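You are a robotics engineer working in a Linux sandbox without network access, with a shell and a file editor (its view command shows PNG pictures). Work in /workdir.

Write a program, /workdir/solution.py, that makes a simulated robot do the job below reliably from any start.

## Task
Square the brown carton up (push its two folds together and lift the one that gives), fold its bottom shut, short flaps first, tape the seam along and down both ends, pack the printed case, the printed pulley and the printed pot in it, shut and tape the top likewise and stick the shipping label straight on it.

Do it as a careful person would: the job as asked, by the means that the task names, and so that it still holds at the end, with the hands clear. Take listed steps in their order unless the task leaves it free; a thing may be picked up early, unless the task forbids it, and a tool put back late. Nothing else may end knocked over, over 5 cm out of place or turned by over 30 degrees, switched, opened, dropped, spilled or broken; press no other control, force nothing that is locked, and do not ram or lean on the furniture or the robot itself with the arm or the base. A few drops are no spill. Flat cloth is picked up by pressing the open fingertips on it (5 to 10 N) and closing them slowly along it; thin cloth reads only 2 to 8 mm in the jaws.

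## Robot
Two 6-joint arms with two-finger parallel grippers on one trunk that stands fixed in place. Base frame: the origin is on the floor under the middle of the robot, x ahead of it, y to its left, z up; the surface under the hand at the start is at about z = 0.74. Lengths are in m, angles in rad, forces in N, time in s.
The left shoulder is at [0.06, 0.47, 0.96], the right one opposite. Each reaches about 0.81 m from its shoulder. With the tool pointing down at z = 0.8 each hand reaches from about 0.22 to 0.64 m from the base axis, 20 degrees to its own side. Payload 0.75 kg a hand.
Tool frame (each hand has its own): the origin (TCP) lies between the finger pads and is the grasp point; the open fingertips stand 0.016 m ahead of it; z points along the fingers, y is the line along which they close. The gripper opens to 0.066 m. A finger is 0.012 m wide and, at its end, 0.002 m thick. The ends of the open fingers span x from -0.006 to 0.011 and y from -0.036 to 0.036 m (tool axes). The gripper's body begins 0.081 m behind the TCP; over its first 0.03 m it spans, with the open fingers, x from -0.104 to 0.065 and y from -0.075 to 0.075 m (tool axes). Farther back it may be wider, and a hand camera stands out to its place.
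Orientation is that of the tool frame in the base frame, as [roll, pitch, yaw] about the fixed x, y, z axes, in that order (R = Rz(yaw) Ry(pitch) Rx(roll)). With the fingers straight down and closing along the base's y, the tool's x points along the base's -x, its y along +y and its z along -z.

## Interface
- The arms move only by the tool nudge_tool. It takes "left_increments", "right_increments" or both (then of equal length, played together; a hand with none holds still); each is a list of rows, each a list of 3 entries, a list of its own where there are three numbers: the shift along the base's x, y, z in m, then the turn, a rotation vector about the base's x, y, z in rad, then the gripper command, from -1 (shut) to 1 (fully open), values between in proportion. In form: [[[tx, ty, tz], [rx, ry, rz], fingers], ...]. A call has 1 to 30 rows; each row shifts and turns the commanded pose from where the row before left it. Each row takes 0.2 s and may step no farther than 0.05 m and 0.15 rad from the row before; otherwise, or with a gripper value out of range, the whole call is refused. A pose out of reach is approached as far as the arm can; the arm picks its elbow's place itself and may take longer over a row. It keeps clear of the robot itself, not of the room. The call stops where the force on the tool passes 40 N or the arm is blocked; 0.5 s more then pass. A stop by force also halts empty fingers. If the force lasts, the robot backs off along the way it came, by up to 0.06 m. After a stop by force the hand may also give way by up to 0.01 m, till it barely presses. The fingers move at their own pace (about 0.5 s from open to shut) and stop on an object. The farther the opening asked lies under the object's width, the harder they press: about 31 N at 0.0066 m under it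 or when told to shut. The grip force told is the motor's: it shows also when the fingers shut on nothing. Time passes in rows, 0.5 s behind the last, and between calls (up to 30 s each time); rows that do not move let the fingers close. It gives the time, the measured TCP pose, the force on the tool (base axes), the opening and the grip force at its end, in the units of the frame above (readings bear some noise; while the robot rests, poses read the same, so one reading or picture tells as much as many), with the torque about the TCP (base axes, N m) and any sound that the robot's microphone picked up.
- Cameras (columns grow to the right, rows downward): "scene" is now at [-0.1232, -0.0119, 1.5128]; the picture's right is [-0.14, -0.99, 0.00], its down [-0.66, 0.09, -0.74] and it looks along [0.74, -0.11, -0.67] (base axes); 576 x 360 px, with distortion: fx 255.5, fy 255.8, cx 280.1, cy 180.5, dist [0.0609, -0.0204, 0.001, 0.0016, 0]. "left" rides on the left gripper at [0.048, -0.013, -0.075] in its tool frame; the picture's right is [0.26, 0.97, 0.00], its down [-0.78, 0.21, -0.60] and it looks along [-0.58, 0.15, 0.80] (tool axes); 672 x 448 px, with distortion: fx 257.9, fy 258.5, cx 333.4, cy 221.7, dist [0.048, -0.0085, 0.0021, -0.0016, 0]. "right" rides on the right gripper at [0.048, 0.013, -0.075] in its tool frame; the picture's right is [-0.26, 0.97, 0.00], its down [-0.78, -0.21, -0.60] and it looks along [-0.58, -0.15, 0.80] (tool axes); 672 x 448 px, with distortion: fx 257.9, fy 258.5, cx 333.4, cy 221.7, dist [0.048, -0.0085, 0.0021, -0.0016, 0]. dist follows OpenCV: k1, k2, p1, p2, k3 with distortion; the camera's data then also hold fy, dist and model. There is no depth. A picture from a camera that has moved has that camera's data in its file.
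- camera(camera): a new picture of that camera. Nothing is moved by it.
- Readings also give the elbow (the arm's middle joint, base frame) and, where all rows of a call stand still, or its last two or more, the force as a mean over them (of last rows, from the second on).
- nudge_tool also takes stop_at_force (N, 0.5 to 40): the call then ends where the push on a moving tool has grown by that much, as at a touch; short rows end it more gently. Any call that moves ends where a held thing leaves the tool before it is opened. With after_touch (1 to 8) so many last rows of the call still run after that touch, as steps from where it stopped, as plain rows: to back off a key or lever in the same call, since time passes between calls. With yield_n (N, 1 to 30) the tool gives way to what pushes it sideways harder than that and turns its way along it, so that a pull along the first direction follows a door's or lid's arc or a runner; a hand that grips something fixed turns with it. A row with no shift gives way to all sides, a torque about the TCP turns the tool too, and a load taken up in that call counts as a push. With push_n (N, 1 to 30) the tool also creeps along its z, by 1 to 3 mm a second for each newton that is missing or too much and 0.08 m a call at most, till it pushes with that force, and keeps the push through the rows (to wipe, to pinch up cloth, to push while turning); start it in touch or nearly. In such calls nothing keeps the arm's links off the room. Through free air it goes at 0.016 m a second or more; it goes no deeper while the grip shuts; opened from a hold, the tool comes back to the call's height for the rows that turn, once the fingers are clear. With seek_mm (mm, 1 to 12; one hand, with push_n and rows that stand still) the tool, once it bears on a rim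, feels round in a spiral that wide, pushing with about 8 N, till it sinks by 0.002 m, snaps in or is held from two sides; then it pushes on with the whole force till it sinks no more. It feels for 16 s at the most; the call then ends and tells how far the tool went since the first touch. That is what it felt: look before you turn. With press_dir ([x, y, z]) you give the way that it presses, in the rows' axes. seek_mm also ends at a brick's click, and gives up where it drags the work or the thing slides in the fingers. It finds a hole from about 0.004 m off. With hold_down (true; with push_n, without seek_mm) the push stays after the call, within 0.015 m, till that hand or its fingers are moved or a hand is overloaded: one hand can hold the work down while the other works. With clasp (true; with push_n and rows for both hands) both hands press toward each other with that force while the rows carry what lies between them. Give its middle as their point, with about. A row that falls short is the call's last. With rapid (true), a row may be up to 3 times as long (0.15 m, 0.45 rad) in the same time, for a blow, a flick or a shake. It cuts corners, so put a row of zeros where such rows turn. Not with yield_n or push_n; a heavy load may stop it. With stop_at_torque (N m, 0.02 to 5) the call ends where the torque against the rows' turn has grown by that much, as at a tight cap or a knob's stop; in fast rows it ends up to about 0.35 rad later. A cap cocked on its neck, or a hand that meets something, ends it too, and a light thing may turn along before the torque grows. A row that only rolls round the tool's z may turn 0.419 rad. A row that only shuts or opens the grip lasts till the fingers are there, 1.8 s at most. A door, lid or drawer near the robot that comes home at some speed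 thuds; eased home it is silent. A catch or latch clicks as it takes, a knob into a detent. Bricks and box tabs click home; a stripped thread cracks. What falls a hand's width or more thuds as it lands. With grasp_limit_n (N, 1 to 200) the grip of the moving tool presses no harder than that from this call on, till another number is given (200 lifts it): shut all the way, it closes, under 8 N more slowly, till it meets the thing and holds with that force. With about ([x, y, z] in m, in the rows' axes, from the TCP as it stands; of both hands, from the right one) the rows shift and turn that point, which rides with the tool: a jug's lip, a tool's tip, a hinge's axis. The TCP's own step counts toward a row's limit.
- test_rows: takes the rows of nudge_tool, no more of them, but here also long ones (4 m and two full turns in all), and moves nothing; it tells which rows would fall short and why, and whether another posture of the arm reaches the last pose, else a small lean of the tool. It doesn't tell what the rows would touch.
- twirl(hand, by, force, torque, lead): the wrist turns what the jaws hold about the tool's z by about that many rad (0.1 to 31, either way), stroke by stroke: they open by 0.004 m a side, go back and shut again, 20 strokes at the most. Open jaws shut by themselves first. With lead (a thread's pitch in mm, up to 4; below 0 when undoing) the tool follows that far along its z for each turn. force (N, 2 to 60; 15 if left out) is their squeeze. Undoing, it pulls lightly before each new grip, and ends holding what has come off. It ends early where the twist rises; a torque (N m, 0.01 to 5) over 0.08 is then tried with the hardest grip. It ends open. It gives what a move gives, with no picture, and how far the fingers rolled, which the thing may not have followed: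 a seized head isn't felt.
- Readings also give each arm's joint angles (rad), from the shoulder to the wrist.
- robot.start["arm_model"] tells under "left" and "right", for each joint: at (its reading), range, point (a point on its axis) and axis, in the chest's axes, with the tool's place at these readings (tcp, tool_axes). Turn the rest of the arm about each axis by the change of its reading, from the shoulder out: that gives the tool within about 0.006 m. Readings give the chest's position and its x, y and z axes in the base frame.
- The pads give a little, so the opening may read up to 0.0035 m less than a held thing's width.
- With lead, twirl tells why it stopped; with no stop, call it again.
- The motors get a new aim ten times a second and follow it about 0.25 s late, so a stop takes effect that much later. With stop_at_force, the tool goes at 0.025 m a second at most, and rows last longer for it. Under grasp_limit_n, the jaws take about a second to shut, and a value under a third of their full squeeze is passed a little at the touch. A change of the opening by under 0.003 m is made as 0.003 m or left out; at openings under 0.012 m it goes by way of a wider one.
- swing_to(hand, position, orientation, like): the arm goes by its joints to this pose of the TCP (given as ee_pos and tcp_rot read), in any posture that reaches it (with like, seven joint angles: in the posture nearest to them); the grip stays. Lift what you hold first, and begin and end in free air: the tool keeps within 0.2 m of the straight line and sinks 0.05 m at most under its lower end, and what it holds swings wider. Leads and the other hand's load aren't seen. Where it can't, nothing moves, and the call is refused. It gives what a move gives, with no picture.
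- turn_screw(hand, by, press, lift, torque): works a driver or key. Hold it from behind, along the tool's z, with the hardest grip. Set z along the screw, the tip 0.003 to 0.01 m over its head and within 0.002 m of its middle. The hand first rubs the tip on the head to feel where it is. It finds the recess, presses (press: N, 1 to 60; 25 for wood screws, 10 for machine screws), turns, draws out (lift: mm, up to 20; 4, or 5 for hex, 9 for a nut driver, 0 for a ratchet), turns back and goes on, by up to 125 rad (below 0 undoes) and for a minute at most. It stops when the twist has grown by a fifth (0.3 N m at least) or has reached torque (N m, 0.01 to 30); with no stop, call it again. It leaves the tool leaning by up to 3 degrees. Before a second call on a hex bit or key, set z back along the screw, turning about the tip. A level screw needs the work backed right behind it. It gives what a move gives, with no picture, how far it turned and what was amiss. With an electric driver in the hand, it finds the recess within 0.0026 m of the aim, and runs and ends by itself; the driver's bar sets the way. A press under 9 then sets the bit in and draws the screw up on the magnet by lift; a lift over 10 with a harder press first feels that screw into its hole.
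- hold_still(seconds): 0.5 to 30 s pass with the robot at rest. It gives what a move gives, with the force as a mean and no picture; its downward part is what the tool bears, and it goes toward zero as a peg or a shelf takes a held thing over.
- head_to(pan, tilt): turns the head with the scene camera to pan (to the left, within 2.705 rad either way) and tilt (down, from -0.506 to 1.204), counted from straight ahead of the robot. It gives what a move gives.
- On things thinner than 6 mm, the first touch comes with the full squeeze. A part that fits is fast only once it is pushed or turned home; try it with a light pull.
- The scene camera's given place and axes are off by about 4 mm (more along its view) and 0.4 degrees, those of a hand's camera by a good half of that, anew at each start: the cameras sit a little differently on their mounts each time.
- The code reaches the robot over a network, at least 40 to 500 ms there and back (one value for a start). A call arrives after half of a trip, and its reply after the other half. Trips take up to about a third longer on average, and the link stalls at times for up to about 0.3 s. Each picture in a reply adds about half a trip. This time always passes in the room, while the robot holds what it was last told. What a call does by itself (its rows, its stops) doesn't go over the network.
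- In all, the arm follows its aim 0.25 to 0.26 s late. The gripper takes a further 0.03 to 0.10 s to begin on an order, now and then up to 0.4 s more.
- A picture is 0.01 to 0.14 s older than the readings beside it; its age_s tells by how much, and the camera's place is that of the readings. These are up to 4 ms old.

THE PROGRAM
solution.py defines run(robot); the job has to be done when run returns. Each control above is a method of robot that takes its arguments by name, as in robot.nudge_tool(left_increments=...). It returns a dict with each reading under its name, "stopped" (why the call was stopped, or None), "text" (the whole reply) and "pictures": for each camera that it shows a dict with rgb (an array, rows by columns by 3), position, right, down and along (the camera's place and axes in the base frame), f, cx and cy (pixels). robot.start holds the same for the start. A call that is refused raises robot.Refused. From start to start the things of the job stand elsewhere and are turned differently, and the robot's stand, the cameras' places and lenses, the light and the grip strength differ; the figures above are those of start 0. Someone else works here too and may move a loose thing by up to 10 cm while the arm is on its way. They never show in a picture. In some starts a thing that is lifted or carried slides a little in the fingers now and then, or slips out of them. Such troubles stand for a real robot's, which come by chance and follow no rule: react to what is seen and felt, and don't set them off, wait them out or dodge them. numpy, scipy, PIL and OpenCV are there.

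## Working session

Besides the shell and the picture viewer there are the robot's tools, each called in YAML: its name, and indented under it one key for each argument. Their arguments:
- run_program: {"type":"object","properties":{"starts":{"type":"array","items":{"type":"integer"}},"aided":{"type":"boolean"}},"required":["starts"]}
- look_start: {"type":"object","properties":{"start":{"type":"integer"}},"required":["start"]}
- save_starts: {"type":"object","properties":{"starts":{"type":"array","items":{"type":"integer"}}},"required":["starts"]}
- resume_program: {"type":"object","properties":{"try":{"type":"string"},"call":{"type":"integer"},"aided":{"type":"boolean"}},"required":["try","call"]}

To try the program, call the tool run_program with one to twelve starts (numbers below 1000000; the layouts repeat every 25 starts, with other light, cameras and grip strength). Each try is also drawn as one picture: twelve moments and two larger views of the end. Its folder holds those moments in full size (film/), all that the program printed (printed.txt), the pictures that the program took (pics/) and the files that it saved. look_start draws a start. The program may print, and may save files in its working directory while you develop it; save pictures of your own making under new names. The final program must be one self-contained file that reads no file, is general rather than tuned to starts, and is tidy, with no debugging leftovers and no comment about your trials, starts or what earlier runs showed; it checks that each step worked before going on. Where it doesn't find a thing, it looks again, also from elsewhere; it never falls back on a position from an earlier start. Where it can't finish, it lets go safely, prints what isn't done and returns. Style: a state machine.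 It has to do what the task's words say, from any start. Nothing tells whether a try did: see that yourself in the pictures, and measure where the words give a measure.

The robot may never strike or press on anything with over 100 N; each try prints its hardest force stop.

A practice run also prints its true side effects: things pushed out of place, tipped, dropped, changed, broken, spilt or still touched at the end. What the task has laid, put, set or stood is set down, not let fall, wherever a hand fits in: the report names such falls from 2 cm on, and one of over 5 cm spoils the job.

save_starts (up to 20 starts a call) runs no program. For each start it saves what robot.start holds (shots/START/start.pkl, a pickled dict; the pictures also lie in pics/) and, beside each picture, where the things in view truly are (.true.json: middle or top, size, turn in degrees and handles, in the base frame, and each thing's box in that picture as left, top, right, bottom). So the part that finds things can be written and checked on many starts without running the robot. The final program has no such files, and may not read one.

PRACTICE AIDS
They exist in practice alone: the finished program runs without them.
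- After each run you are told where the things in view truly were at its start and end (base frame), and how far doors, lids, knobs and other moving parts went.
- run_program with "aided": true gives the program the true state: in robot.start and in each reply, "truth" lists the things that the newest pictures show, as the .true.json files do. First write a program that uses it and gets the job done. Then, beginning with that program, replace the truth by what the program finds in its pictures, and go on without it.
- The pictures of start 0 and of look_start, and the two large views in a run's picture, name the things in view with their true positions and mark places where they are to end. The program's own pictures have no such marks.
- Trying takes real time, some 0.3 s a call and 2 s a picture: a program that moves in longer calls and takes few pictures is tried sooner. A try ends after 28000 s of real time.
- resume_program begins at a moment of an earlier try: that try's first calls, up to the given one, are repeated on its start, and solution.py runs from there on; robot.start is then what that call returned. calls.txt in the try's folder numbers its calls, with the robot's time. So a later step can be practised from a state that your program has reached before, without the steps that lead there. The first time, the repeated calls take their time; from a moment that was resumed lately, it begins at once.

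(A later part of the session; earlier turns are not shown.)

```bash
cd /workdir && sed -n 420,850p src/h_job.py
```

```text
            raise Failed("the tape gun is not in the fingers")
        self.hold = Hold()
        for pose in path[3:]:
            arm.load = min(Hold.WEIGHT, arm.load[0] + 1.5), self.hold.middle
            body.move(right=pose, step=0.012)
            if pose is path[5]:
                body.grip(right=-1)         # the gun has turned between the pads as far as it should
        body.move(right=swung(path[-1], self.hold.pose(self.carton, *TAPE_WAY[0]), self.roll_side))
        return "aim_gun"

    def roll(self, along, height, lean, ahead=0.0, down=0.0, step=0.008):
        """Sends the roller to a place on the track, pressing ahead or down, and gives the place it got to.

        The next step makes up for what the arm lacks, and follows the surface that it presses on.
        """
        body, carton = self.body, self.carton
        body.arms["right"].point, body.heard = self.hold.roller, []
        aim, force = vec(along, 0, height), vec(ahead, 0, -down)
        body.move(right=self.hold.pose(carton, aim + self.lack, lean, self.steer, carton.track @ force),
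                  step=step, angle=0.05, push=dict(right=carton.track @ force))
        (p, R), (q, S) = body.where("right"), body.goal("right")
        off = (p - q + (R - S) @ self.hold.roller) @ carton.track
        place = aim + self.lack + off
        self.lack = np.clip(self.lack + 0.6 * np.where(np.abs(force) > 2, off, aim - place), -0.025, 0.025)
        gshow(self, f"{mm(aim)[::2]} at{mm(place)} lack{mm(self.lack)} st{deg(self.steer):.0f}", False)
        return place

    def tape_wall(self, start, heights, lean):
        """Steps the roller up to an end wall till tape is heard to run off, and rolls it through these heights.

        Pressed much harder than that, the gun would twist out of the fingers. Gives the place along the track.
        """
        way = -np.sign(start)
        self.roll(start, heights[0], lean, step=0.015)
        for along in start + way * np.arange(0, 0.046, 0.003):
            wall = self.roll(along, heights[0], lean)[0]
            if "rip" in self.body.heard:
                break
        else:
            wall = start + way * 0.03
        for height in heights[1:]:
            self.roll(wall + 0.004 * way, height, lean)
        return wall

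    def tape_lid(self, stop):
        """Rolls on along the seam in short steps. Where no tape is heard to run off, goes back and presses harder."""
        force = 10
        while self.along < stop:
            self.along += 0.01
            lean = np.interp(self.along, (-0.04, 0.04, 0.07), (4, 8, 47))
            place = self.roll(self.along, 0.012, lean, 0.5, force)
            if "rip" in self.body.heard:
                self.laid = self.along
            elif self.along - self.laid > 0.035 and force < 14:
                self.along, force = self.laid - 0.005, force + 2
        return place

    def sight_roller(self, place, reach=0.0):
        """How far the left hand's camera sees the roller from a place on the track, and the gun's tilt."""
        near = self.carton.lid + self.carton.track @ (place + 0.008 * X)
        seen, tilt, score = find_roller(self.body.picture("left"), self.carton, near, reach)
        self.note("sight", (seen - near) @ self.carton.track, deg(tilt), score, None)
        if score < 0.3:
            raise Failed("the tape gun's roller is not where it should be")
        return seen - near, tilt

    def aim_gun(self):
        """Looks at the seam and at the gun, and puts right what is known of both."""
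        body = self.body
        self.carton, score = find_seam(body.picture("left"), self.carton)
        self.note("seam", self.carton, score)
        self.lack, self.steer = np.zeros(3), 0.0
        for _ in range(4):
            place = self.roll(-0.15, 0.035, 6)
            off, tilt = self.sight_roller(place, 0.025)
            self.hold = Hold(self.hold.pivot - deg(tilt), self.hold.roller + off @ body.where("right")[1])
            if norm(off) < 0.003 and abs(tilt) < 0.025:
                break
        if abs(self.hold.pivot - Hold.PIVOT) > 16:
            raise Failed("the tape gun has slid in the fingers")
        return "tape_first_half"

    def tape_first_half(self):
        """Up the far end, over its edge and along the seam. The left hand's camera keeps the roller on its track."""
        body, across = self.body, self.carton.n
        self.tape_wall(-0.148, (-0.036, -0.043, -0.03, -0.02, -0.01, 0, 0.01, 0.02), -2)
        self.roll(-0.104, 0.02, 0)
        self.along = self.laid = -0.112
        for stop in (-0.105, -0.085, -0.055, -0.025, 0.005, 0.025):
            place = self.tape_lid(stop)
            aside = self.sight_roller(vec(place[0], 0, 0.012))[0] @ across
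            self.steer = np.clip(-aside / 0.07, -0.12, 0.12)
            self.hold.roller = self.hold.roller + 0.4 * aside * across @ body.where("right")[1]
        self.hold.roller = self.hold.roller - (place[2] - 0.01) * Z @ body.where("right")[1]
        self.lack[2] -= place[2] - 0.01
        return "tape_second_half"

    def tape_second_half(self):
        """The left hand makes way, and the roller goes on to the near end and down it."""
        body, carton = self.body, self.carton
        path = beside_path(carton)
        body.move(left=path[0], push=dict(left=0 * Z))
        body.move(left=path[1:-1], grip=dict(left=-1))
        body.move(left=path[-1], step=0.012, push=dict(left=-14 * Z))
        level, follow = self.tape_lid(0.075)[2], self.lack[2]
        for along in np.arange(0.09, END + 0.045, 0.007):
            self.lack[2] = follow
            if self.roll(along, 0.012, 47, 0.5, 9)[2] < level - 0.006:
                break
        else:
            raise Failed("the roller does not go over the edge")
        self.lack[::2], self.steer = 0, 0.0
        self.hold.roller = self.hold.roller - 0.005 * carton.n @ body.where("right")[1]     # it will twist to the right
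        wall = self.tape_wall(END + 0.032, (-0.014, -0.023, -0.032, -0.041, -0.049), 56)
        self.roll(wall + 0.025, -0.049, 56)
        body.move(right=[self.hold.pose(carton, *stage) for stage in TAPE_WAY[-2:]], step=0.015)
        gshow(self, "off")
        return "put_gun"

    def put_gun(self):
        body, arm = self.body, self.body.arms["right"]
        self.back_off("left")
        path = gun_path(self.gun_home, self.roll_side, self.hold.pivot)
        body.move(right=swung(path[-1], self.hold.pose(self.carton, (-0.12, 0, 0.06), 10), self.roll_side)[::-1])
        for pose in path[-2:1:-1]:
            body.move(right=pose, step=0.012)
            arm.load = max(0, arm.load[0] - 1), self.hold.middle
        body.grip(right=1)
        self.hold = None
        body.move(right=path[1::-1])
        return "check_tape"

    def check_tape(self):
        """Looks whether the tape runs all along the seam and down both ends."""
        body, carton = self.body, self.carton
        looks = [looking(carton.lid + about_z(carton.yaw) @ vec(along, across, height), carton.lid + END * carton.u,
                         carton.yaw + roll)
                 for along, across, height, roll in itertools.product((0.22, 0.2), (-0.17, -0.21), (0.13, 0.16), (1.8, 1.3))]
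        body.go(right=self.easiest("right", looks))
        far = body.picture("right")
        body.rest("right")
        carton = self.see_carton(*(carton.folded(90, angle) for angle in (90, 70, 45)))
        scene = body.picture("scene")
        self.note_things(scene)
        down = np.outer(np.arange(0.012, 0.031 if self.retaped else 0.043, 0.006), Z)
        strip = [tape_on(view, points, carton.n) - least for view, points, least in (
            (far, carton.lid - 0.006 * Z + END * carton.u - down, 0.06),
            (scene, carton.lid + np.outer(np.linspace(0.1, -0.1, 23), carton.u), 0.07),
            (scene, carton.lid - END * carton.u - down, 0.14))]
        self.note("tape", strip[0] / 10, strip[1].min(), strip[1].argmin(), strip[2] / 10)
        self.retaped = np.hstack(strip).min() < 0
        if self.retaped:
            return "fold_long"
        self.taped, self.creased = self.taped + 1, False
        return "turn_over" if carton.up < 0 else "place_shut"

    def span(self):
        """Distance between the fingertips of the two hands."""
        (p, R), (q, S) = map(self.body.where, HANDS)
        return norm(p + R @ TIP - q - S @ TIP)

    def turn_over(self):
        body = self.body
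        start = self.choose_place(clasp, self.carton, np.arange(-40, 11, 5), check=lambda c: self.drag_way(c)[1] + 0.5)[0]
        self.note("goal", start)
        if not self.is_at(start):
            self.drag(start)
            return "turn_over"
        goal = self.plan_packing(Carton((0.39, 0.03), rad(-30), 1, 180 - start.shear, start.flaps))[0]
        goal = self.choose_place(clasp, goal, np.arange(-40, 11, 5),
                                 check=lambda c: min(self.reach(turning_paths(start, c).items())))[0]
        self.note("goal", goal)
        paths = turning_paths(start, goal)
        body.go(grip=dict(left=1, right=1), **paths)
        body.move(**{h: paths[h][1] for h in HANDS})
        body.settle(*HANDS)
        self.check_carton()
        body.move(**{h: paths[h][2] for h in HANDS}, step=0.01)
        self.bound_for, spans = goal, []
        for middle, A, lean in turning_frames(start, goal):
            body.move(**clasping(middle, A, lean), step=0.015, angle=0.08,
                      push={h: -9 * side(h) * A[:, 1] for h in HANDS})
            cshow(self, lean)
            spans.append(self.span())
            if spans[-1] < max(0.135, spans[0] - 0.014):
                raise Failed("the carton has slipped from the hands")
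        self.carton = goal
        body.move(**{h: paths[h][-2] for h in HANDS}, step=0.006, push={h: 0 * Z for h in HANDS})
        body.move(**{h: paths[h][-1] for h in HANDS})
        body.rest()
        self.see_carton(shears=(-4, 0, 4))
        return "place_open"

    def seek_part(self):
        return "pick_part" if self.see_part(self.body.picture("scene"), self.unpacked[0]) else "check_part"

    def pick_part(self):
        body, name = self.body, self.unpacked[0]
        way = self.pick_way(name, self.carton)[0]
        body.go(grip=dict(left=OPENING[name]), left=picking_path(name, self.parts[name][0], *way, self.slot_side))
        for attempt in range(6):
            was = self.parts[name][0]
            path = picking_path(name, was, *way, self.slot_side)
            body.move(left=path[1 + (attempt > 0)])
            body.settle("left")
            found = self.see_part(body.picture("left"), name)
            self.note(name, found and found[0] - was, found and deg(found[1]), way, body.robot.T["printed " + name]["centre"], body.robot.T["printed " + name]["yaw"], None)
            if not found or norm(found[0] - was) > (0.015 if attempt else 0.04):
                raise Failed("the %s is not under the hand" % name)
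            if attempt and norm(found[0] - was) < 0.005:
                break
            if name == "case":
                way = heading(bearing(way[0]) + wrap(found[1] - bearing(way[0]), np.pi)), way[1]
        body.move(left=path[3], step=0.01)
        body.grip(left=-1)
        self.note("width", body.width("left"), None)
        if not GRASPED[name][0] < body.width("left") < GRASPED[name][1]:
            raise Failed("the %s is not in the fingers" % name)
        self.carries = name
        body.move(left=shifted(path[3], 0.03 * Z), step=0.015)
        body.move(left=path[1::-1])
        return "put_part"

    def put_part(self):
        body, name = self.body, self.carries
        path = packing_path(self.see_carton(), name, self.slot_side)
        body.go(left=path)
        body.settle("left")
        self.check_carton()
        body.move(left=path[1:], step=0.015)
        self.note(body.width("left"), body.lag("left"))
        body.grip(left=-0.4 if name == "pot" else 1)
        self.carries = None
        body.move(left=path[-2::-1], step=0.02)
        return "check_part"

    def check_part(self):
        """Looks into the carton. If the part is not there, looks for it all round."""
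        body, name, carton = self.body, self.unpacked[0], self.carton
        body.go(left=self.easiest("left", [
            looking(carton.foot + 0.27 * Z - 0.03 * heading(carton.yaw + roll), carton.foot, carton.yaw + roll)
            for roll in (0, -0.5, -1.0, -1.5)]))
        view = body.picture("left")
        inside = grid(carton.foot + 0.02 * Z, carton.u, carton.n, (0.22, 0.15), 0.002)
        area = view.sample(inside, coloured(view, name).astype(np.float32)).sum() * 0.002 ** 2
        self.note(name, area * 1e4, body.robot.T["printed " + name])
        if area > 0.0005:
            self.unpacked.remove(name)
            self.room.boxes.pop(name, None)
            body.rest("left")
            self.see_carton()
            return "seek_part" if self.unpacked else "place_open"
        for stop in SURVEY:
            body.go(left=surveying("left", *stop))
            if self.see_part(body.picture("left"), name):
                return "pick_part"
        raise Failed("the %s is nowhere to be seen" % name)

    def easiest(self, hand, poses):
        return max(poses, key=lambda pose: self.reach([(hand, [pose])])[0])

    def place_shut(self):
        """Slides the sealed carton to where it is out of the way to the label, and both hands reach its lid."""
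        self.peeling, goal = self.plan_labelling()
        self.note("goal", goal, self.peeling)
        if self.is_at(goal):
            return "take_label"
        self.drag(goal)
        return "take_label" if self.is_at(goal, 0.012) else "place_shut"

    def take_label(self):
        """Pinches the end that stands out over the feeder, and draws the label off."""
        body = self.body
        before = find_feeder(body.picture("scene"))
        middle, yaw = self.label
        body.go(right=looking(middle - 0.1 * heading(yaw) + 0.17 * Z, middle, yaw))
        *self.label, score = find_label(body.picture("right"), *self.label)
        self.note("label", self.label[0], deg(self.label[1]), score, before[2], body.robot.T["shipping label"], None)
        if score < 0.45:
            raise Failed("the label is not on its feeder")
        path = peeling_path(self.label, *self.peeling)
        body.go(grip=dict(right=0), right=path)
        body.move(right=path[1])
        body.settle("right")
        after = find_feeder(body.picture("scene"))
        self.note("again", after[0] - before[0], after[2], None)
        if norm(after[0] - before[0]) > 0.008:
            raise Failed("the feeder has been moved")
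        body.move(right=path[2], step=0.012)
        body.grip(right=-1)
        body.move(right=path[3:], step=0.012)
        self.carries = "label"
        return "lay_label"

    def lay_label(self):
        """Sets the label straight over the lid, lays it down, and holds its far end while the fingers draw out."""
        body, grasp = self.body, self.peeling[0]
        middle, yaw = place = label_place(self.see_carton())
        strokes = smoothing_path(self.carton)
        body.go(right=laying_path(place, grasp))
        for _ in range(3):
            body.move(right=laying_path(place, grasp)[1])
            body.settle("right")
            seen, way, score = find_label(body.picture("scene"), middle + 0.099 * Z, yaw, 0.025, 25, 13)
            self.note("hangs", seen - middle, deg(way - yaw), score, body.robot.T["shipping label"], deg(yaw), None)
            if score < 0.2:
                self.carries = None
                raise Failed("the label is not in the fingers")
            if abs(way - yaw) < rad(2.5) and norm((seen - middle)[:2]) < 0.008:
                break
            place = middle + about_z(yaw - way) @ ((place[0] - seen) * LEVEL), place[1] + yaw - way
        path = laying_path(place, grasp)
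        body.go(grip=dict(left=0), left=strokes)
        body.move(right=path[2], step=0.015)
        body.settle("right")
        self.check_carton()
        body.move(right=path[3:6], step=0.008)
        body.move(left=strokes[1])
        body.move(left=strokes[2], step=0.01, push=dict(left=-9 * Z))
        body.grip(right=-0.7)
        self.carries = None
        body.move(right=path[6], step=0.008)
        body.move(right=path[7])
        body.rest("right")
        return "smooth_label"

    def smooth_label(self):
        body = self.body
        strokes = smoothing_path(self.carton)
        body.move(left=strokes[3:-2], step=0.008)
        body.move(left=strokes[-2], push=dict(left=0 * Z))
        body.move(left=strokes[-1])
        body.rest("left")
        middle, yaw = label_place(self.see_carton())
        seen, way, score = find_label(body.picture("scene"), middle, yaw, 0.03, 20)
        self.note("label", seen - middle, deg(way - yaw), score, body.robot.T["shipping label"])
        if score < 0.3 or abs(way - yaw) > rad(8):
            print("Not done: the label does not lie straight on the lid.")
        return None

    def back_off(self, hand):
        """Lifts an empty hand off whatever it touches, and takes it to its resting place."""
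        body, arm = self.body, self.body.arms[hand]
        p, R = body.goal(hand)
        up, inward = max(0.05, self.carton.top + 0.04 - p[2]) * Z, -from_shoulder(hand, p)
        for path in ([(p + 0.03 * Z, R), (p + up + back * inward, R)] for back in (0, 0.03, 0.08)):
            if arm.follow(densify([(p, R)] + path))[1] > -0.1:
                body.move(**{hand: path[0]}, push={hand: 0 * Z}, step=0.012)
                body.move(**{hand: path[1]})
                break
        arm.push = np.zeros(3)
        body.rest(hand)

    def recover(self):
        """After a step has gone wrong: sees to what the hands still hold, or gets them clear."""
        body = self.body
        if self.hold and body.width("right") > 0.015:
            place = (body.goal("right")[0] + body.goal("right")[1] @ self.hold.roller - self.carton.lid) @ self.carton.track
            body.shift("right", max(0.005, 0.04 - place[2]) * Z, push=dict(right=0 * Z), step=0.012)
            return "put_gun"
        if self.carries == "label":
            body.shift("right", 0.06 * Z)
            return "lay_label"
        if self.carries and body.width("left") > 0.6 * GRASPED[self.carries][0]:
            self.back_off("left")
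            return "put_part"
        self.hold = self.carries = None
        body.arms["right"].load = 0.0, TIP
        body.grip(**{h: max(body.arms[h].grip, min(1, body.width(h) / 0.033 - 0.5)) for h in HANDS})
        for h in HANDS:
            self.back_off(h)
        return "take_stock"

    def take_stock(self):
        """Looks at how things stand, and tells the step to go on from."""
        now = self.carton
        self.note_things(self.body.picture("scene"))
        if not now.up:
            guesses = [now.but(shear=shear) for shear in (2, 12, 25, 45, 65, 85)]
        elif self.taped > (now.up > 0):
            guesses = [now]
        elif self.creased:
            guesses = [now.folded(90, angle) for angle in (0, 25, 50, 75, 90)]
        else:
            guesses = [now.folded(angle, 0) for angle in (0, 30, 60, 90)]
        carton = self.see_carton(*guesses, *filter(None, [self.bound_for]), shears=(-6, 0, 6), enough=0.5)
        if not carton.up:
            return "stand_up" if carton.shear > 68 else "open_up" if carton.shear > 8 else "place_flat"
        if self.taped > (carton.up > 0):
            return "place_shut" if carton.up > 0 else "turn_over"
        return "fold_long" if self.creased else "place_open"

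    def let_go(self, hand):
        """Lowers what a hand holds till it bears on something, and opens the fingers."""
        body = self.body
        if (self.hold and hand == "right") or (self.carries in SLOTS and hand == "left"):
                body.touch(hand, step=0.005, most=0.4)
        body.grip(**{hand: 1})

    def give_up(self):
        """Sets down what the hands hold, gets them clear, and tells what is left to do."""
        steps = [self.put_gun] * bool(self.hold) + [
            functools.partial(step, hand) for step in (self.let_go, self.back_off) for hand in HANDS]
        for step in steps:
                step()
        left = (["square the carton up"] * (not (self.carton and self.carton.up))
                + ["shut and tape the bottom"] * (self.taped < 1) + ["pack the " + name for name in self.unpacked]
                + ["shut and tape the top"] * (self.taped < 2) + ["stick the label on"])
        print("Not done: " + ", ".join(left) + ".")

    def note(self, *what):
        pass


def run(robot):
    """Each state is a method of the job, and gives the name of the next one."""
    job, state, visits = Job(robot), "survey", collections.Counter()
    while state:
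        visits[state] += 1
        if visits[state] > 12:
            return job.give_up()
        try:
            state = getattr(job, state)()
        except Exception as trouble:
            print("%s: %s" % (state, trouble))
            state = "recover" if job.carton else "survey"
```

```bash
cd /workdir && cat src/b_arm.py
```

```text
# ---------------------------------------------------------------- arms

class Arm:
    """Kinematics of one arm, and the allowance that its soft, sticky joints need.

    Joint angles are counted about +z, +y, +y, +z, +y, +z of the upright arm.
    """
    JOINTS = [0, 1, 3, 4, 5, 6]
    FRICTION = vec(0.0033, 0.017, 0.008, 0.0038, 0.0055, 0.004)     # rad that a joint trails
    SAG = vec(0, 0.045, 0.015, 0.05, 0.02, 0)                       # rad for each metre of lever
    GIVE = vec(0.008, 0.004, 0.0045, 0.024, 0.014, 0.06)            # rad for each N m

    def __init__(self, name, model, chest):
        self.name = name
        mirror = np.sign(model["axis"][0][2])
        self.signs = vec(mirror, 1, 1, mirror, 1, mirror)
        self.limits = np.sort(np.array(model["range"])[self.JOINTS] * self.signs[:, None])
        points = np.array(model["point"])[self.JOINTS] + chest
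        self.shoulder = points[1]
        upper = points[2] - points[1]
        self.upper = norm(upper)
        self.crook = np.arctan2(norm(upper[:2]), upper[2]) - model["at"][1]
        self.fore = norm(points[4] - points[2])
        self.hand = norm(np.array(model["tcp"]) + chest - points[4])
        self.goal = self.q = self.sent = None       # wanted joints, reached joints, commanded pose
        self.way = np.zeros(6)                      # last direction of each joint
        self.trim = np.zeros(6)
        self.offset = np.zeros(6)                   # true joints less read joints
        self.mount = np.zeros(6)                    # shift and turn of the hand's camera
        self.load = 0.0, TIP                        # weight carried, and its place in the tool's axes
        self.push, self.point = np.zeros(3), TIP    # force to bring to bear, and where
        self.grip = 1.0
        self.astray = False                         # whether a stop has left the commanded pose in doubt

    def chain(self, q):
        """Tool pose, and the 6 x 6 Jacobian about the TCP."""
        base = about_z(q[0])
        elbow = self.shoulder + base @ about_y(q[1] + self.crook)[:, 2] * self.upper
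        fore = base @ about_y(q[1] + q[2])
        wrist = elbow + fore[:, 2] * self.fore
        rolled = fore @ about_z(q[3])
        R = rolled @ about_y(q[4]) @ about_z(q[5])
        p = wrist + R[:, 2] * self.hand
        lines = np.array([Z, base[:, 1], base[:, 1], fore[:, 2], rolled[:, 1], R[:, 2]])
        points = np.array([self.shoulder, self.shoulder, elbow, wrist, wrist, wrist])
        return (p, R), np.vstack([np.cross(lines, p - points).T, lines.T])

    def pose(self, q=None):
        return self.chain(self.goal if q is None else q)[0]

    def solve(self, pose, bend):
        """Joints for a pose, or an array of them, with the wrist bent to this side; or as near as they get."""
        p, R = pose
        x, y, z = np.moveaxis(p - R[..., 2] * self.hand - self.shoulder, -1, 0)
        cos = np.clip((x * x + y * y + z * z - self.upper ** 2 - self.fore ** 2) / (2 * self.upper * self.fore), -1, 0.96)
        elbow, pan = np.arccos(cos), np.arctan2(y, x)
        lift = np.arctan2(np.hypot(x, y), z) - np.arctan2(self.fore * np.sin(elbow), self.upper + self.fore * cos)
        c0, s0, c, s = (f(a)[..., None] for a in (pan, lift + elbow) for f in (np.cos, np.sin))
        ahead, aside = c0 * R[..., 0, :] + s0 * R[..., 1, :], c0 * R[..., 1, :] - s0 * R[..., 0, :]
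        under, along = c * ahead - s * R[..., 2, :], s * ahead + c * R[..., 2, :]
        return np.stack([pan, lift - self.crook, elbow + self.crook,
                         np.arctan2(bend * aside[..., 2], bend * under[..., 2]),
                         bend * np.arccos(np.clip(along[..., 2], -1, 1)),
                         np.arctan2(bend * along[..., 1], -bend * along[..., 0])], -1)

    def resting(self, bend=1):
        """Joints that hold the hand high up and out of the head's view."""
        q = self.solve((vec(0.33, 0.45 * np.sign(self.shoulder[1]), 1.16), tilted(X, 25)), 1)
        return q if bend > 0 else q + (0, 0.3, 0.6, 0, -1.85, 0)

    def follow(self, poses):
        """Joints along a dense path that begins where the arm is, and their margin."""
        poses = tuple(map(np.array, zip(*poses)))
        path = np.unwrap(np.vstack([self.goal, self.solve(poses, np.sign(self.goal[4]))]), axis=0)[1:]
        return path, self.margin(path, poses)

    def margin(self, path, poses):
        """Least distance of joints from their limits and from a straight wrist (rad), and from full stretch (dm)."""
        p, R = poses
        spare = self.upper + self.fore - 0.007 - norm(p - R[..., 2] * self.hand - self.shoulder, axis=-1)
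        return np.minimum(np.minimum(path - self.limits[:, 0], self.limits[:, 1] - path).min(-1),
                          np.minimum(10 * spare, np.abs(path[..., 4]) - 0.1)).min(0)

    def margins(self, poses, shifts=np.zeros((1, 3))):
        """The margins along a path for the two bends of the wrist, for each shift of the path."""
        p, R = map(np.array, zip(*densify(poses, 0.05, 0.2)))
        poses = p[:, None] + shifts, R[:, None]
        return np.array([self.margin(np.unwrap(self.solve(poses, bend), axis=0), poses) for bend in (1, -1)])

    def lose_track(self):
        """The robot has put the commanded pose about where the arm is."""
        self.sent, self.way, self.astray = self.pose(self.q - self.offset), np.zeros(6), True

    def camera(self, view, offset, mount):
        """Where the hand's camera was for a picture, given the errors of the joints and its mount."""
        (p0, R0), (p, R) = self.pose(view.joints), self.pose(view.joints + offset)
        return (p + R @ (R0.T @ (view.given[0] - p0) + mount[:3]),
                R @ spin(mount[3:]) @ R0.T @ view.given[1])

    def command(self, q, last):
        """The pose to command so that the arm, coming from `last`, gets to q."""
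        self.way = np.clip(self.way + (q - last) / 0.003, -1, 1)
        (_, R), J = self.chain(q)
        torque = sum(np.r_[force, np.cross(R @ point, force)] @ J
                     for force, point in ((self.load[0] * Z, self.load[1]), (self.push, self.point)))
        q = q + self.FRICTION * self.way + self.SAG * J[2] + self.GIVE * torque + self.trim
        return self.pose(np.clip(q - self.offset, self.limits[:, 0] + 0.005, self.limits[:, 1] - 0.005))


def densify(poses, step=0.03, angle=0.12):
    dense = [poses[0]]
    for a, b in zip(poses, poses[1:]):
        n = int(max(norm(b[0] - a[0]) / step, norm(rotvec(b[1] @ a[1].T)) / angle)) + 1
        dense += [between(a, b, (i + 1) / n) for i in range(n)]
    return dense


class Body:
    """Moves the two arms and keeps the newest readings."""

    def __init__(self, robot):
        self.robot = robot
        chest = np.array(robot.start["chest position"], float)
        self.arms = {h: Arm(h, robot.start["arm_model"][h], chest) for h in HANDS}
        self.heard = []
        self.gains = {}                             # colour balance of each camera
        self.head = None                            # corrected pose of the head's camera
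        self.take(robot.start)
        for arm in self.arms.values():
            arm.goal, arm.sent = arm.q, arm.pose(arm.q)

    def take(self, reply):
        self.reply = {k: v for k, v in reply.items() if k != "pictures"}
        for h, arm in self.arms.items():
            arm.q = np.array(reply[h + "_joint angles"])[Arm.JOINTS] * arm.signs + arm.offset
        for line in reply["text"].splitlines():
            if line.startswith("heard:"):
                self.heard += [word.strip() for word in line[6:].split(",")]

    def where(self, hand):
        return self.arms[hand].pose(self.arms[hand].q)

    def goal(self, hand):
        return self.arms[hand].pose()

    def lag(self, hand):
        """How far the fingertips stand off the place they were sent to."""
        (p, R), (p0, R0) = self.where(hand), self.goal(hand)
        return p + R @ TIP - p0 - R0 @ TIP

    def width(self, hand):
        return self.reply[hand + "_gripper_width"]

    def squeeze(self, hand):
        return self.reply[hand + "_grasp_force"]

    def force(self, hand):
        return np.array(self.reply[hand + "_ft_force"])

    def play(self, paths, grip=None, push=None, again=2, **options):
        """Runs joint paths, one row each 0.2 s. A shorter path waits at its end.

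        Meanwhile the hands' pushes change evenly to those given.
        """
        for h, value in (grip or {}).items():
            self.arms[h].grip = value
            paths.setdefault(h, [self.arms[h].goal])
        for h in push or {}:
            paths.setdefault(h, [self.arms[h].goal] * 4)
        count = max(len(path) for path in paths.values())
        paths = {h: np.array(path)[np.minimum(np.arange(count), len(path) - 1)] for h, path in paths.items()}
        rows = {h: [] for h in paths}
        for i in range(count):
            steps = {}
            for h, path in paths.items():
                arm = self.arms[h]
                arm.push = arm.push + ((push or {}).get(h, arm.push) - arm.push) / (count - i)
                aim = arm.command(path[i], arm.goal)
                steps[h] = aim[0] - arm.sent[0], rotvec(aim[1] @ arm.sent[1].T)
                arm.goal, arm.sent = path[i], aim
            n = int(max(max(norm(d) / 0.049, norm(a) / 0.148) for d, a in steps.values())) + 1
            for h, (d, a) in steps.items():
                rows[h] += [[(d / n).tolist(), (a / n).tolist(), float(self.arms[h].grip)]] * n
        short = set()
        for i in range(0, len(rows[h]), 30):
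            self.take(self.robot.nudge_tool(**{h + "_increments": r[i:i + 30] for h, r in rows.items()}, **options))
            if self.reply["stopped"]:
                return self.resume(paths, again)
            short |= {h for h in paths if h + " hand out of reach" in self.reply["text"]}
        for h in short:
            self.arms[h].lose_track()
            if norm(self.lag(h)) > 0.04:
                raise Failed("the %s arm falls short of its path" % h)

    def resume(self, paths, again):
        """After a stop. In a stretched arm mere friction can read as a large force; such an arm goes on slowly."""
        arms, why = self.arms, self.reply["stopped"]
        done = sum(norm(path - arms[h].q, axis=1) for h, path in paths.items()).argmin()
        rest = {h: [arm.q, *(paths[h][done:] if h in paths else [arm.goal])] for h, arm in arms.items()}
        push = {h: arm.push for h, arm in arms.items()}
        for arm in arms.values():
            arm.lose_track()
            arm.goal, arm.push = arm.q, np.zeros(3)
        if not again or not any(h + " hand" in why and "force" in why and arm.q[2] < 1.25 for h, arm in arms.items()):
            raise Failed("an arm was stopped: " + why)
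        self.play({h: np.vstack([np.linspace(a, b, 4)[1:] for a, b in zip(path, path[1:])])
                   for h, path in rest.items()}, push=push, again=again - 1)

    def move(self, left=None, right=None, step=0.03, angle=0.11, grip=None, push=None):
        """Straight lines through poses; the hands reach their nth poses together."""
        ways = {h: [w] if isinstance(w, tuple) else list(w)
                for h, w in zip(HANDS, (left, right)) if w is not None}
        last = {h: self.goal(h) for h in ways}
        dense = {h: [] for h in ways}
        for k in range(max(map(len, ways.values()), default=0)):
            aim = {h: w[min(k, len(w) - 1)] for h, w in ways.items()}
            n = int(max(max(norm(aim[h][0] - last[h][0]) / step,
                            norm(rotvec(aim[h][1] @ last[h][1].T)) / angle) for h in ways)) + 1
            for h in ways:
                dense[h] += [between(last[h], aim[h], (i + 1) / n) for i in range(n)]
            last = aim
        paths = {}
        for h in ways:
            paths[h], margin = self.arms[h].follow(dense[h])
            if margin < -0.2:
                raise Failed("the %s arm cannot follow its path" % h)
        self.play(paths, grip, push)

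    def shift(self, hand, by, **options):
        self.move(**{hand: shifted(self.goal(hand), by)}, **options)

    def grip(self, squeeze=200, **values):
        self.play({}, values, grasp_limit_n=squeeze)

    def press(self, **forces):
        self.play({}, push=forces)

    def settle(self, *hands, tolerance=0.002):
        """In free air: learns what the arms still lack, and makes it up."""
        for attempt in range(3):
            off = [h for h in hands if norm(self.lag(h)) > tolerance]
            if not off:
                return
            for h in off:
                arm = self.arms[h]
                error = arm.goal - arm.q
                wrong = np.abs(error) > 0.002
                # a joint that merely ran on at the end of a quick move tells nothing
                arm.trim = np.clip(arm.trim + 0.8 * error * wrong * ((error * arm.way > 0) | (attempt > 0)),
                                   -0.08, 0.08)
                arm.way = np.where(wrong, np.sign(error), arm.way)
            self.play({h: [self.arms[h].goal] for h in off})

    def touch(self, *hands, way=-Z, step=0.0025, most=0.025):
        """Steps on until the hands bear on something."""
        free = {h: self.lag(h) @ way for h in hands}
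        for _ in range(int(most / step)):
            before = {h: self.lag(h) @ way for h in free}
            self.move(**{h: shifted(self.goal(h), step * way) for h in free})
            now = {h: self.lag(h) @ way for h in free}
            free = {h: max(free[h], now[h]) for h in free
                    if (before[h] - now[h] < 0.6 * step or min(free[h], 0) - now[h] < 0.003)
                    and -self.force(h) @ way < 17}
            if not free:
                return
        raise Failed("nothing was felt where something should be")

    def swing(self, hand, q):
        """By the robot's own planner: the only way to bend the wrist to its other side, or to set the command."""
        arm = self.arms[hand]
        p, R = arm.pose(q - arm.offset)
        way = np.sign(q - arm.q)
        self.take(self.robot.swing_to(
            hand=hand, position=p.tolist(), orientation=Rotation.from_matrix(R).as_euler("xyz").tolist(),
            like=np.insert(q * arm.signs, 2, 0).tolist()))
        arm.goal, arm.sent, arm.way, arm.astray = q, (p, R), way, False
        if np.abs(arm.q - q).max() > 0.3:
            raise Failed("the %s arm did not reach its posture" % hand)

    def posture(self, hand, poses):
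        """The joints at the first pose from which the whole path can be followed best."""
        arm = self.arms[hand]
        margin, bend = max(zip(arm.margins(poses)[:, 0], (1, -1)),
                           key=lambda m: min(m[0], 0.2) + 0.1 * (m[1] * arm.goal[4] > 0 and m[0] > 0))
        if margin < -0.15:
            raise Failed("the %s arm cannot reach there" % hand)
        return arm.solve(poses[0], bend)

    def route(self, hand, q):
        """Joint path to q: the fingertips go straight while the wrist joints turn evenly."""
        arm = self.arms[hand]
        q0, p0, p1 = arm.goal, arm.pose()[0], arm.pose(q)[0]
        n = int(max(np.abs(q - q0)[3:].sum() / 0.2, np.abs(q - q0).max() / 0.11, norm(p1 - p0) / 0.04)) + 2
        path = []
        for f in np.arange(1, n + 1) / n:
            now = q0 + (q - q0) * f
            for _ in range(4):
                (p, _), J = arm.chain(now)
                J = J[:3, :3]
                now[:3] += J.T @ np.linalg.solve(J @ J.T + 1e-3 * np.eye(3), p0 + (p1 - p0) * f - p)
                now[2] = max(now[2], min(q0[2], q[2], 0.7))
            path.append(now)
        return path

    def go(self, grip=None, **targets):
        """Through free air to joint postures, or to the beginning of paths."""
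        paths = {}
        for h, target in targets.items():
            q = target if isinstance(target, np.ndarray) else self.posture(
                h, [target] if isinstance(target, tuple) else target)
            arm = self.arms[h]
            if q[4] * arm.goal[4] < 0:
                self.play({h: self.route(h, arm.resting(arm.goal[4]))})
                self.swing(h, arm.resting(q[4]))
            paths[h] = self.route(h, q)
        self.play(paths, grip)
        for h in targets:
            if self.arms[h].astray:
                self.swing(h, self.arms[h].goal)

    def rest(self, *hands):
        for h in hands or HANDS:
            self.arms[h].trim = np.zeros(6)
        self.go(**{h: self.arms[h].resting() for h in hands or HANDS})

    def picture(self, camera):
        view = View(self.robot.camera(camera=camera)["pictures"][camera], self.gains.get(camera, 1.0))
        if camera in HANDS:
            arm = self.arms[camera]
            view.joints = arm.q - arm.offset
            view.p, view.R = arm.camera(view, arm.offset, arm.mount)
        elif self.head is not None:
            view.p, view.R = self.head
        return view
```

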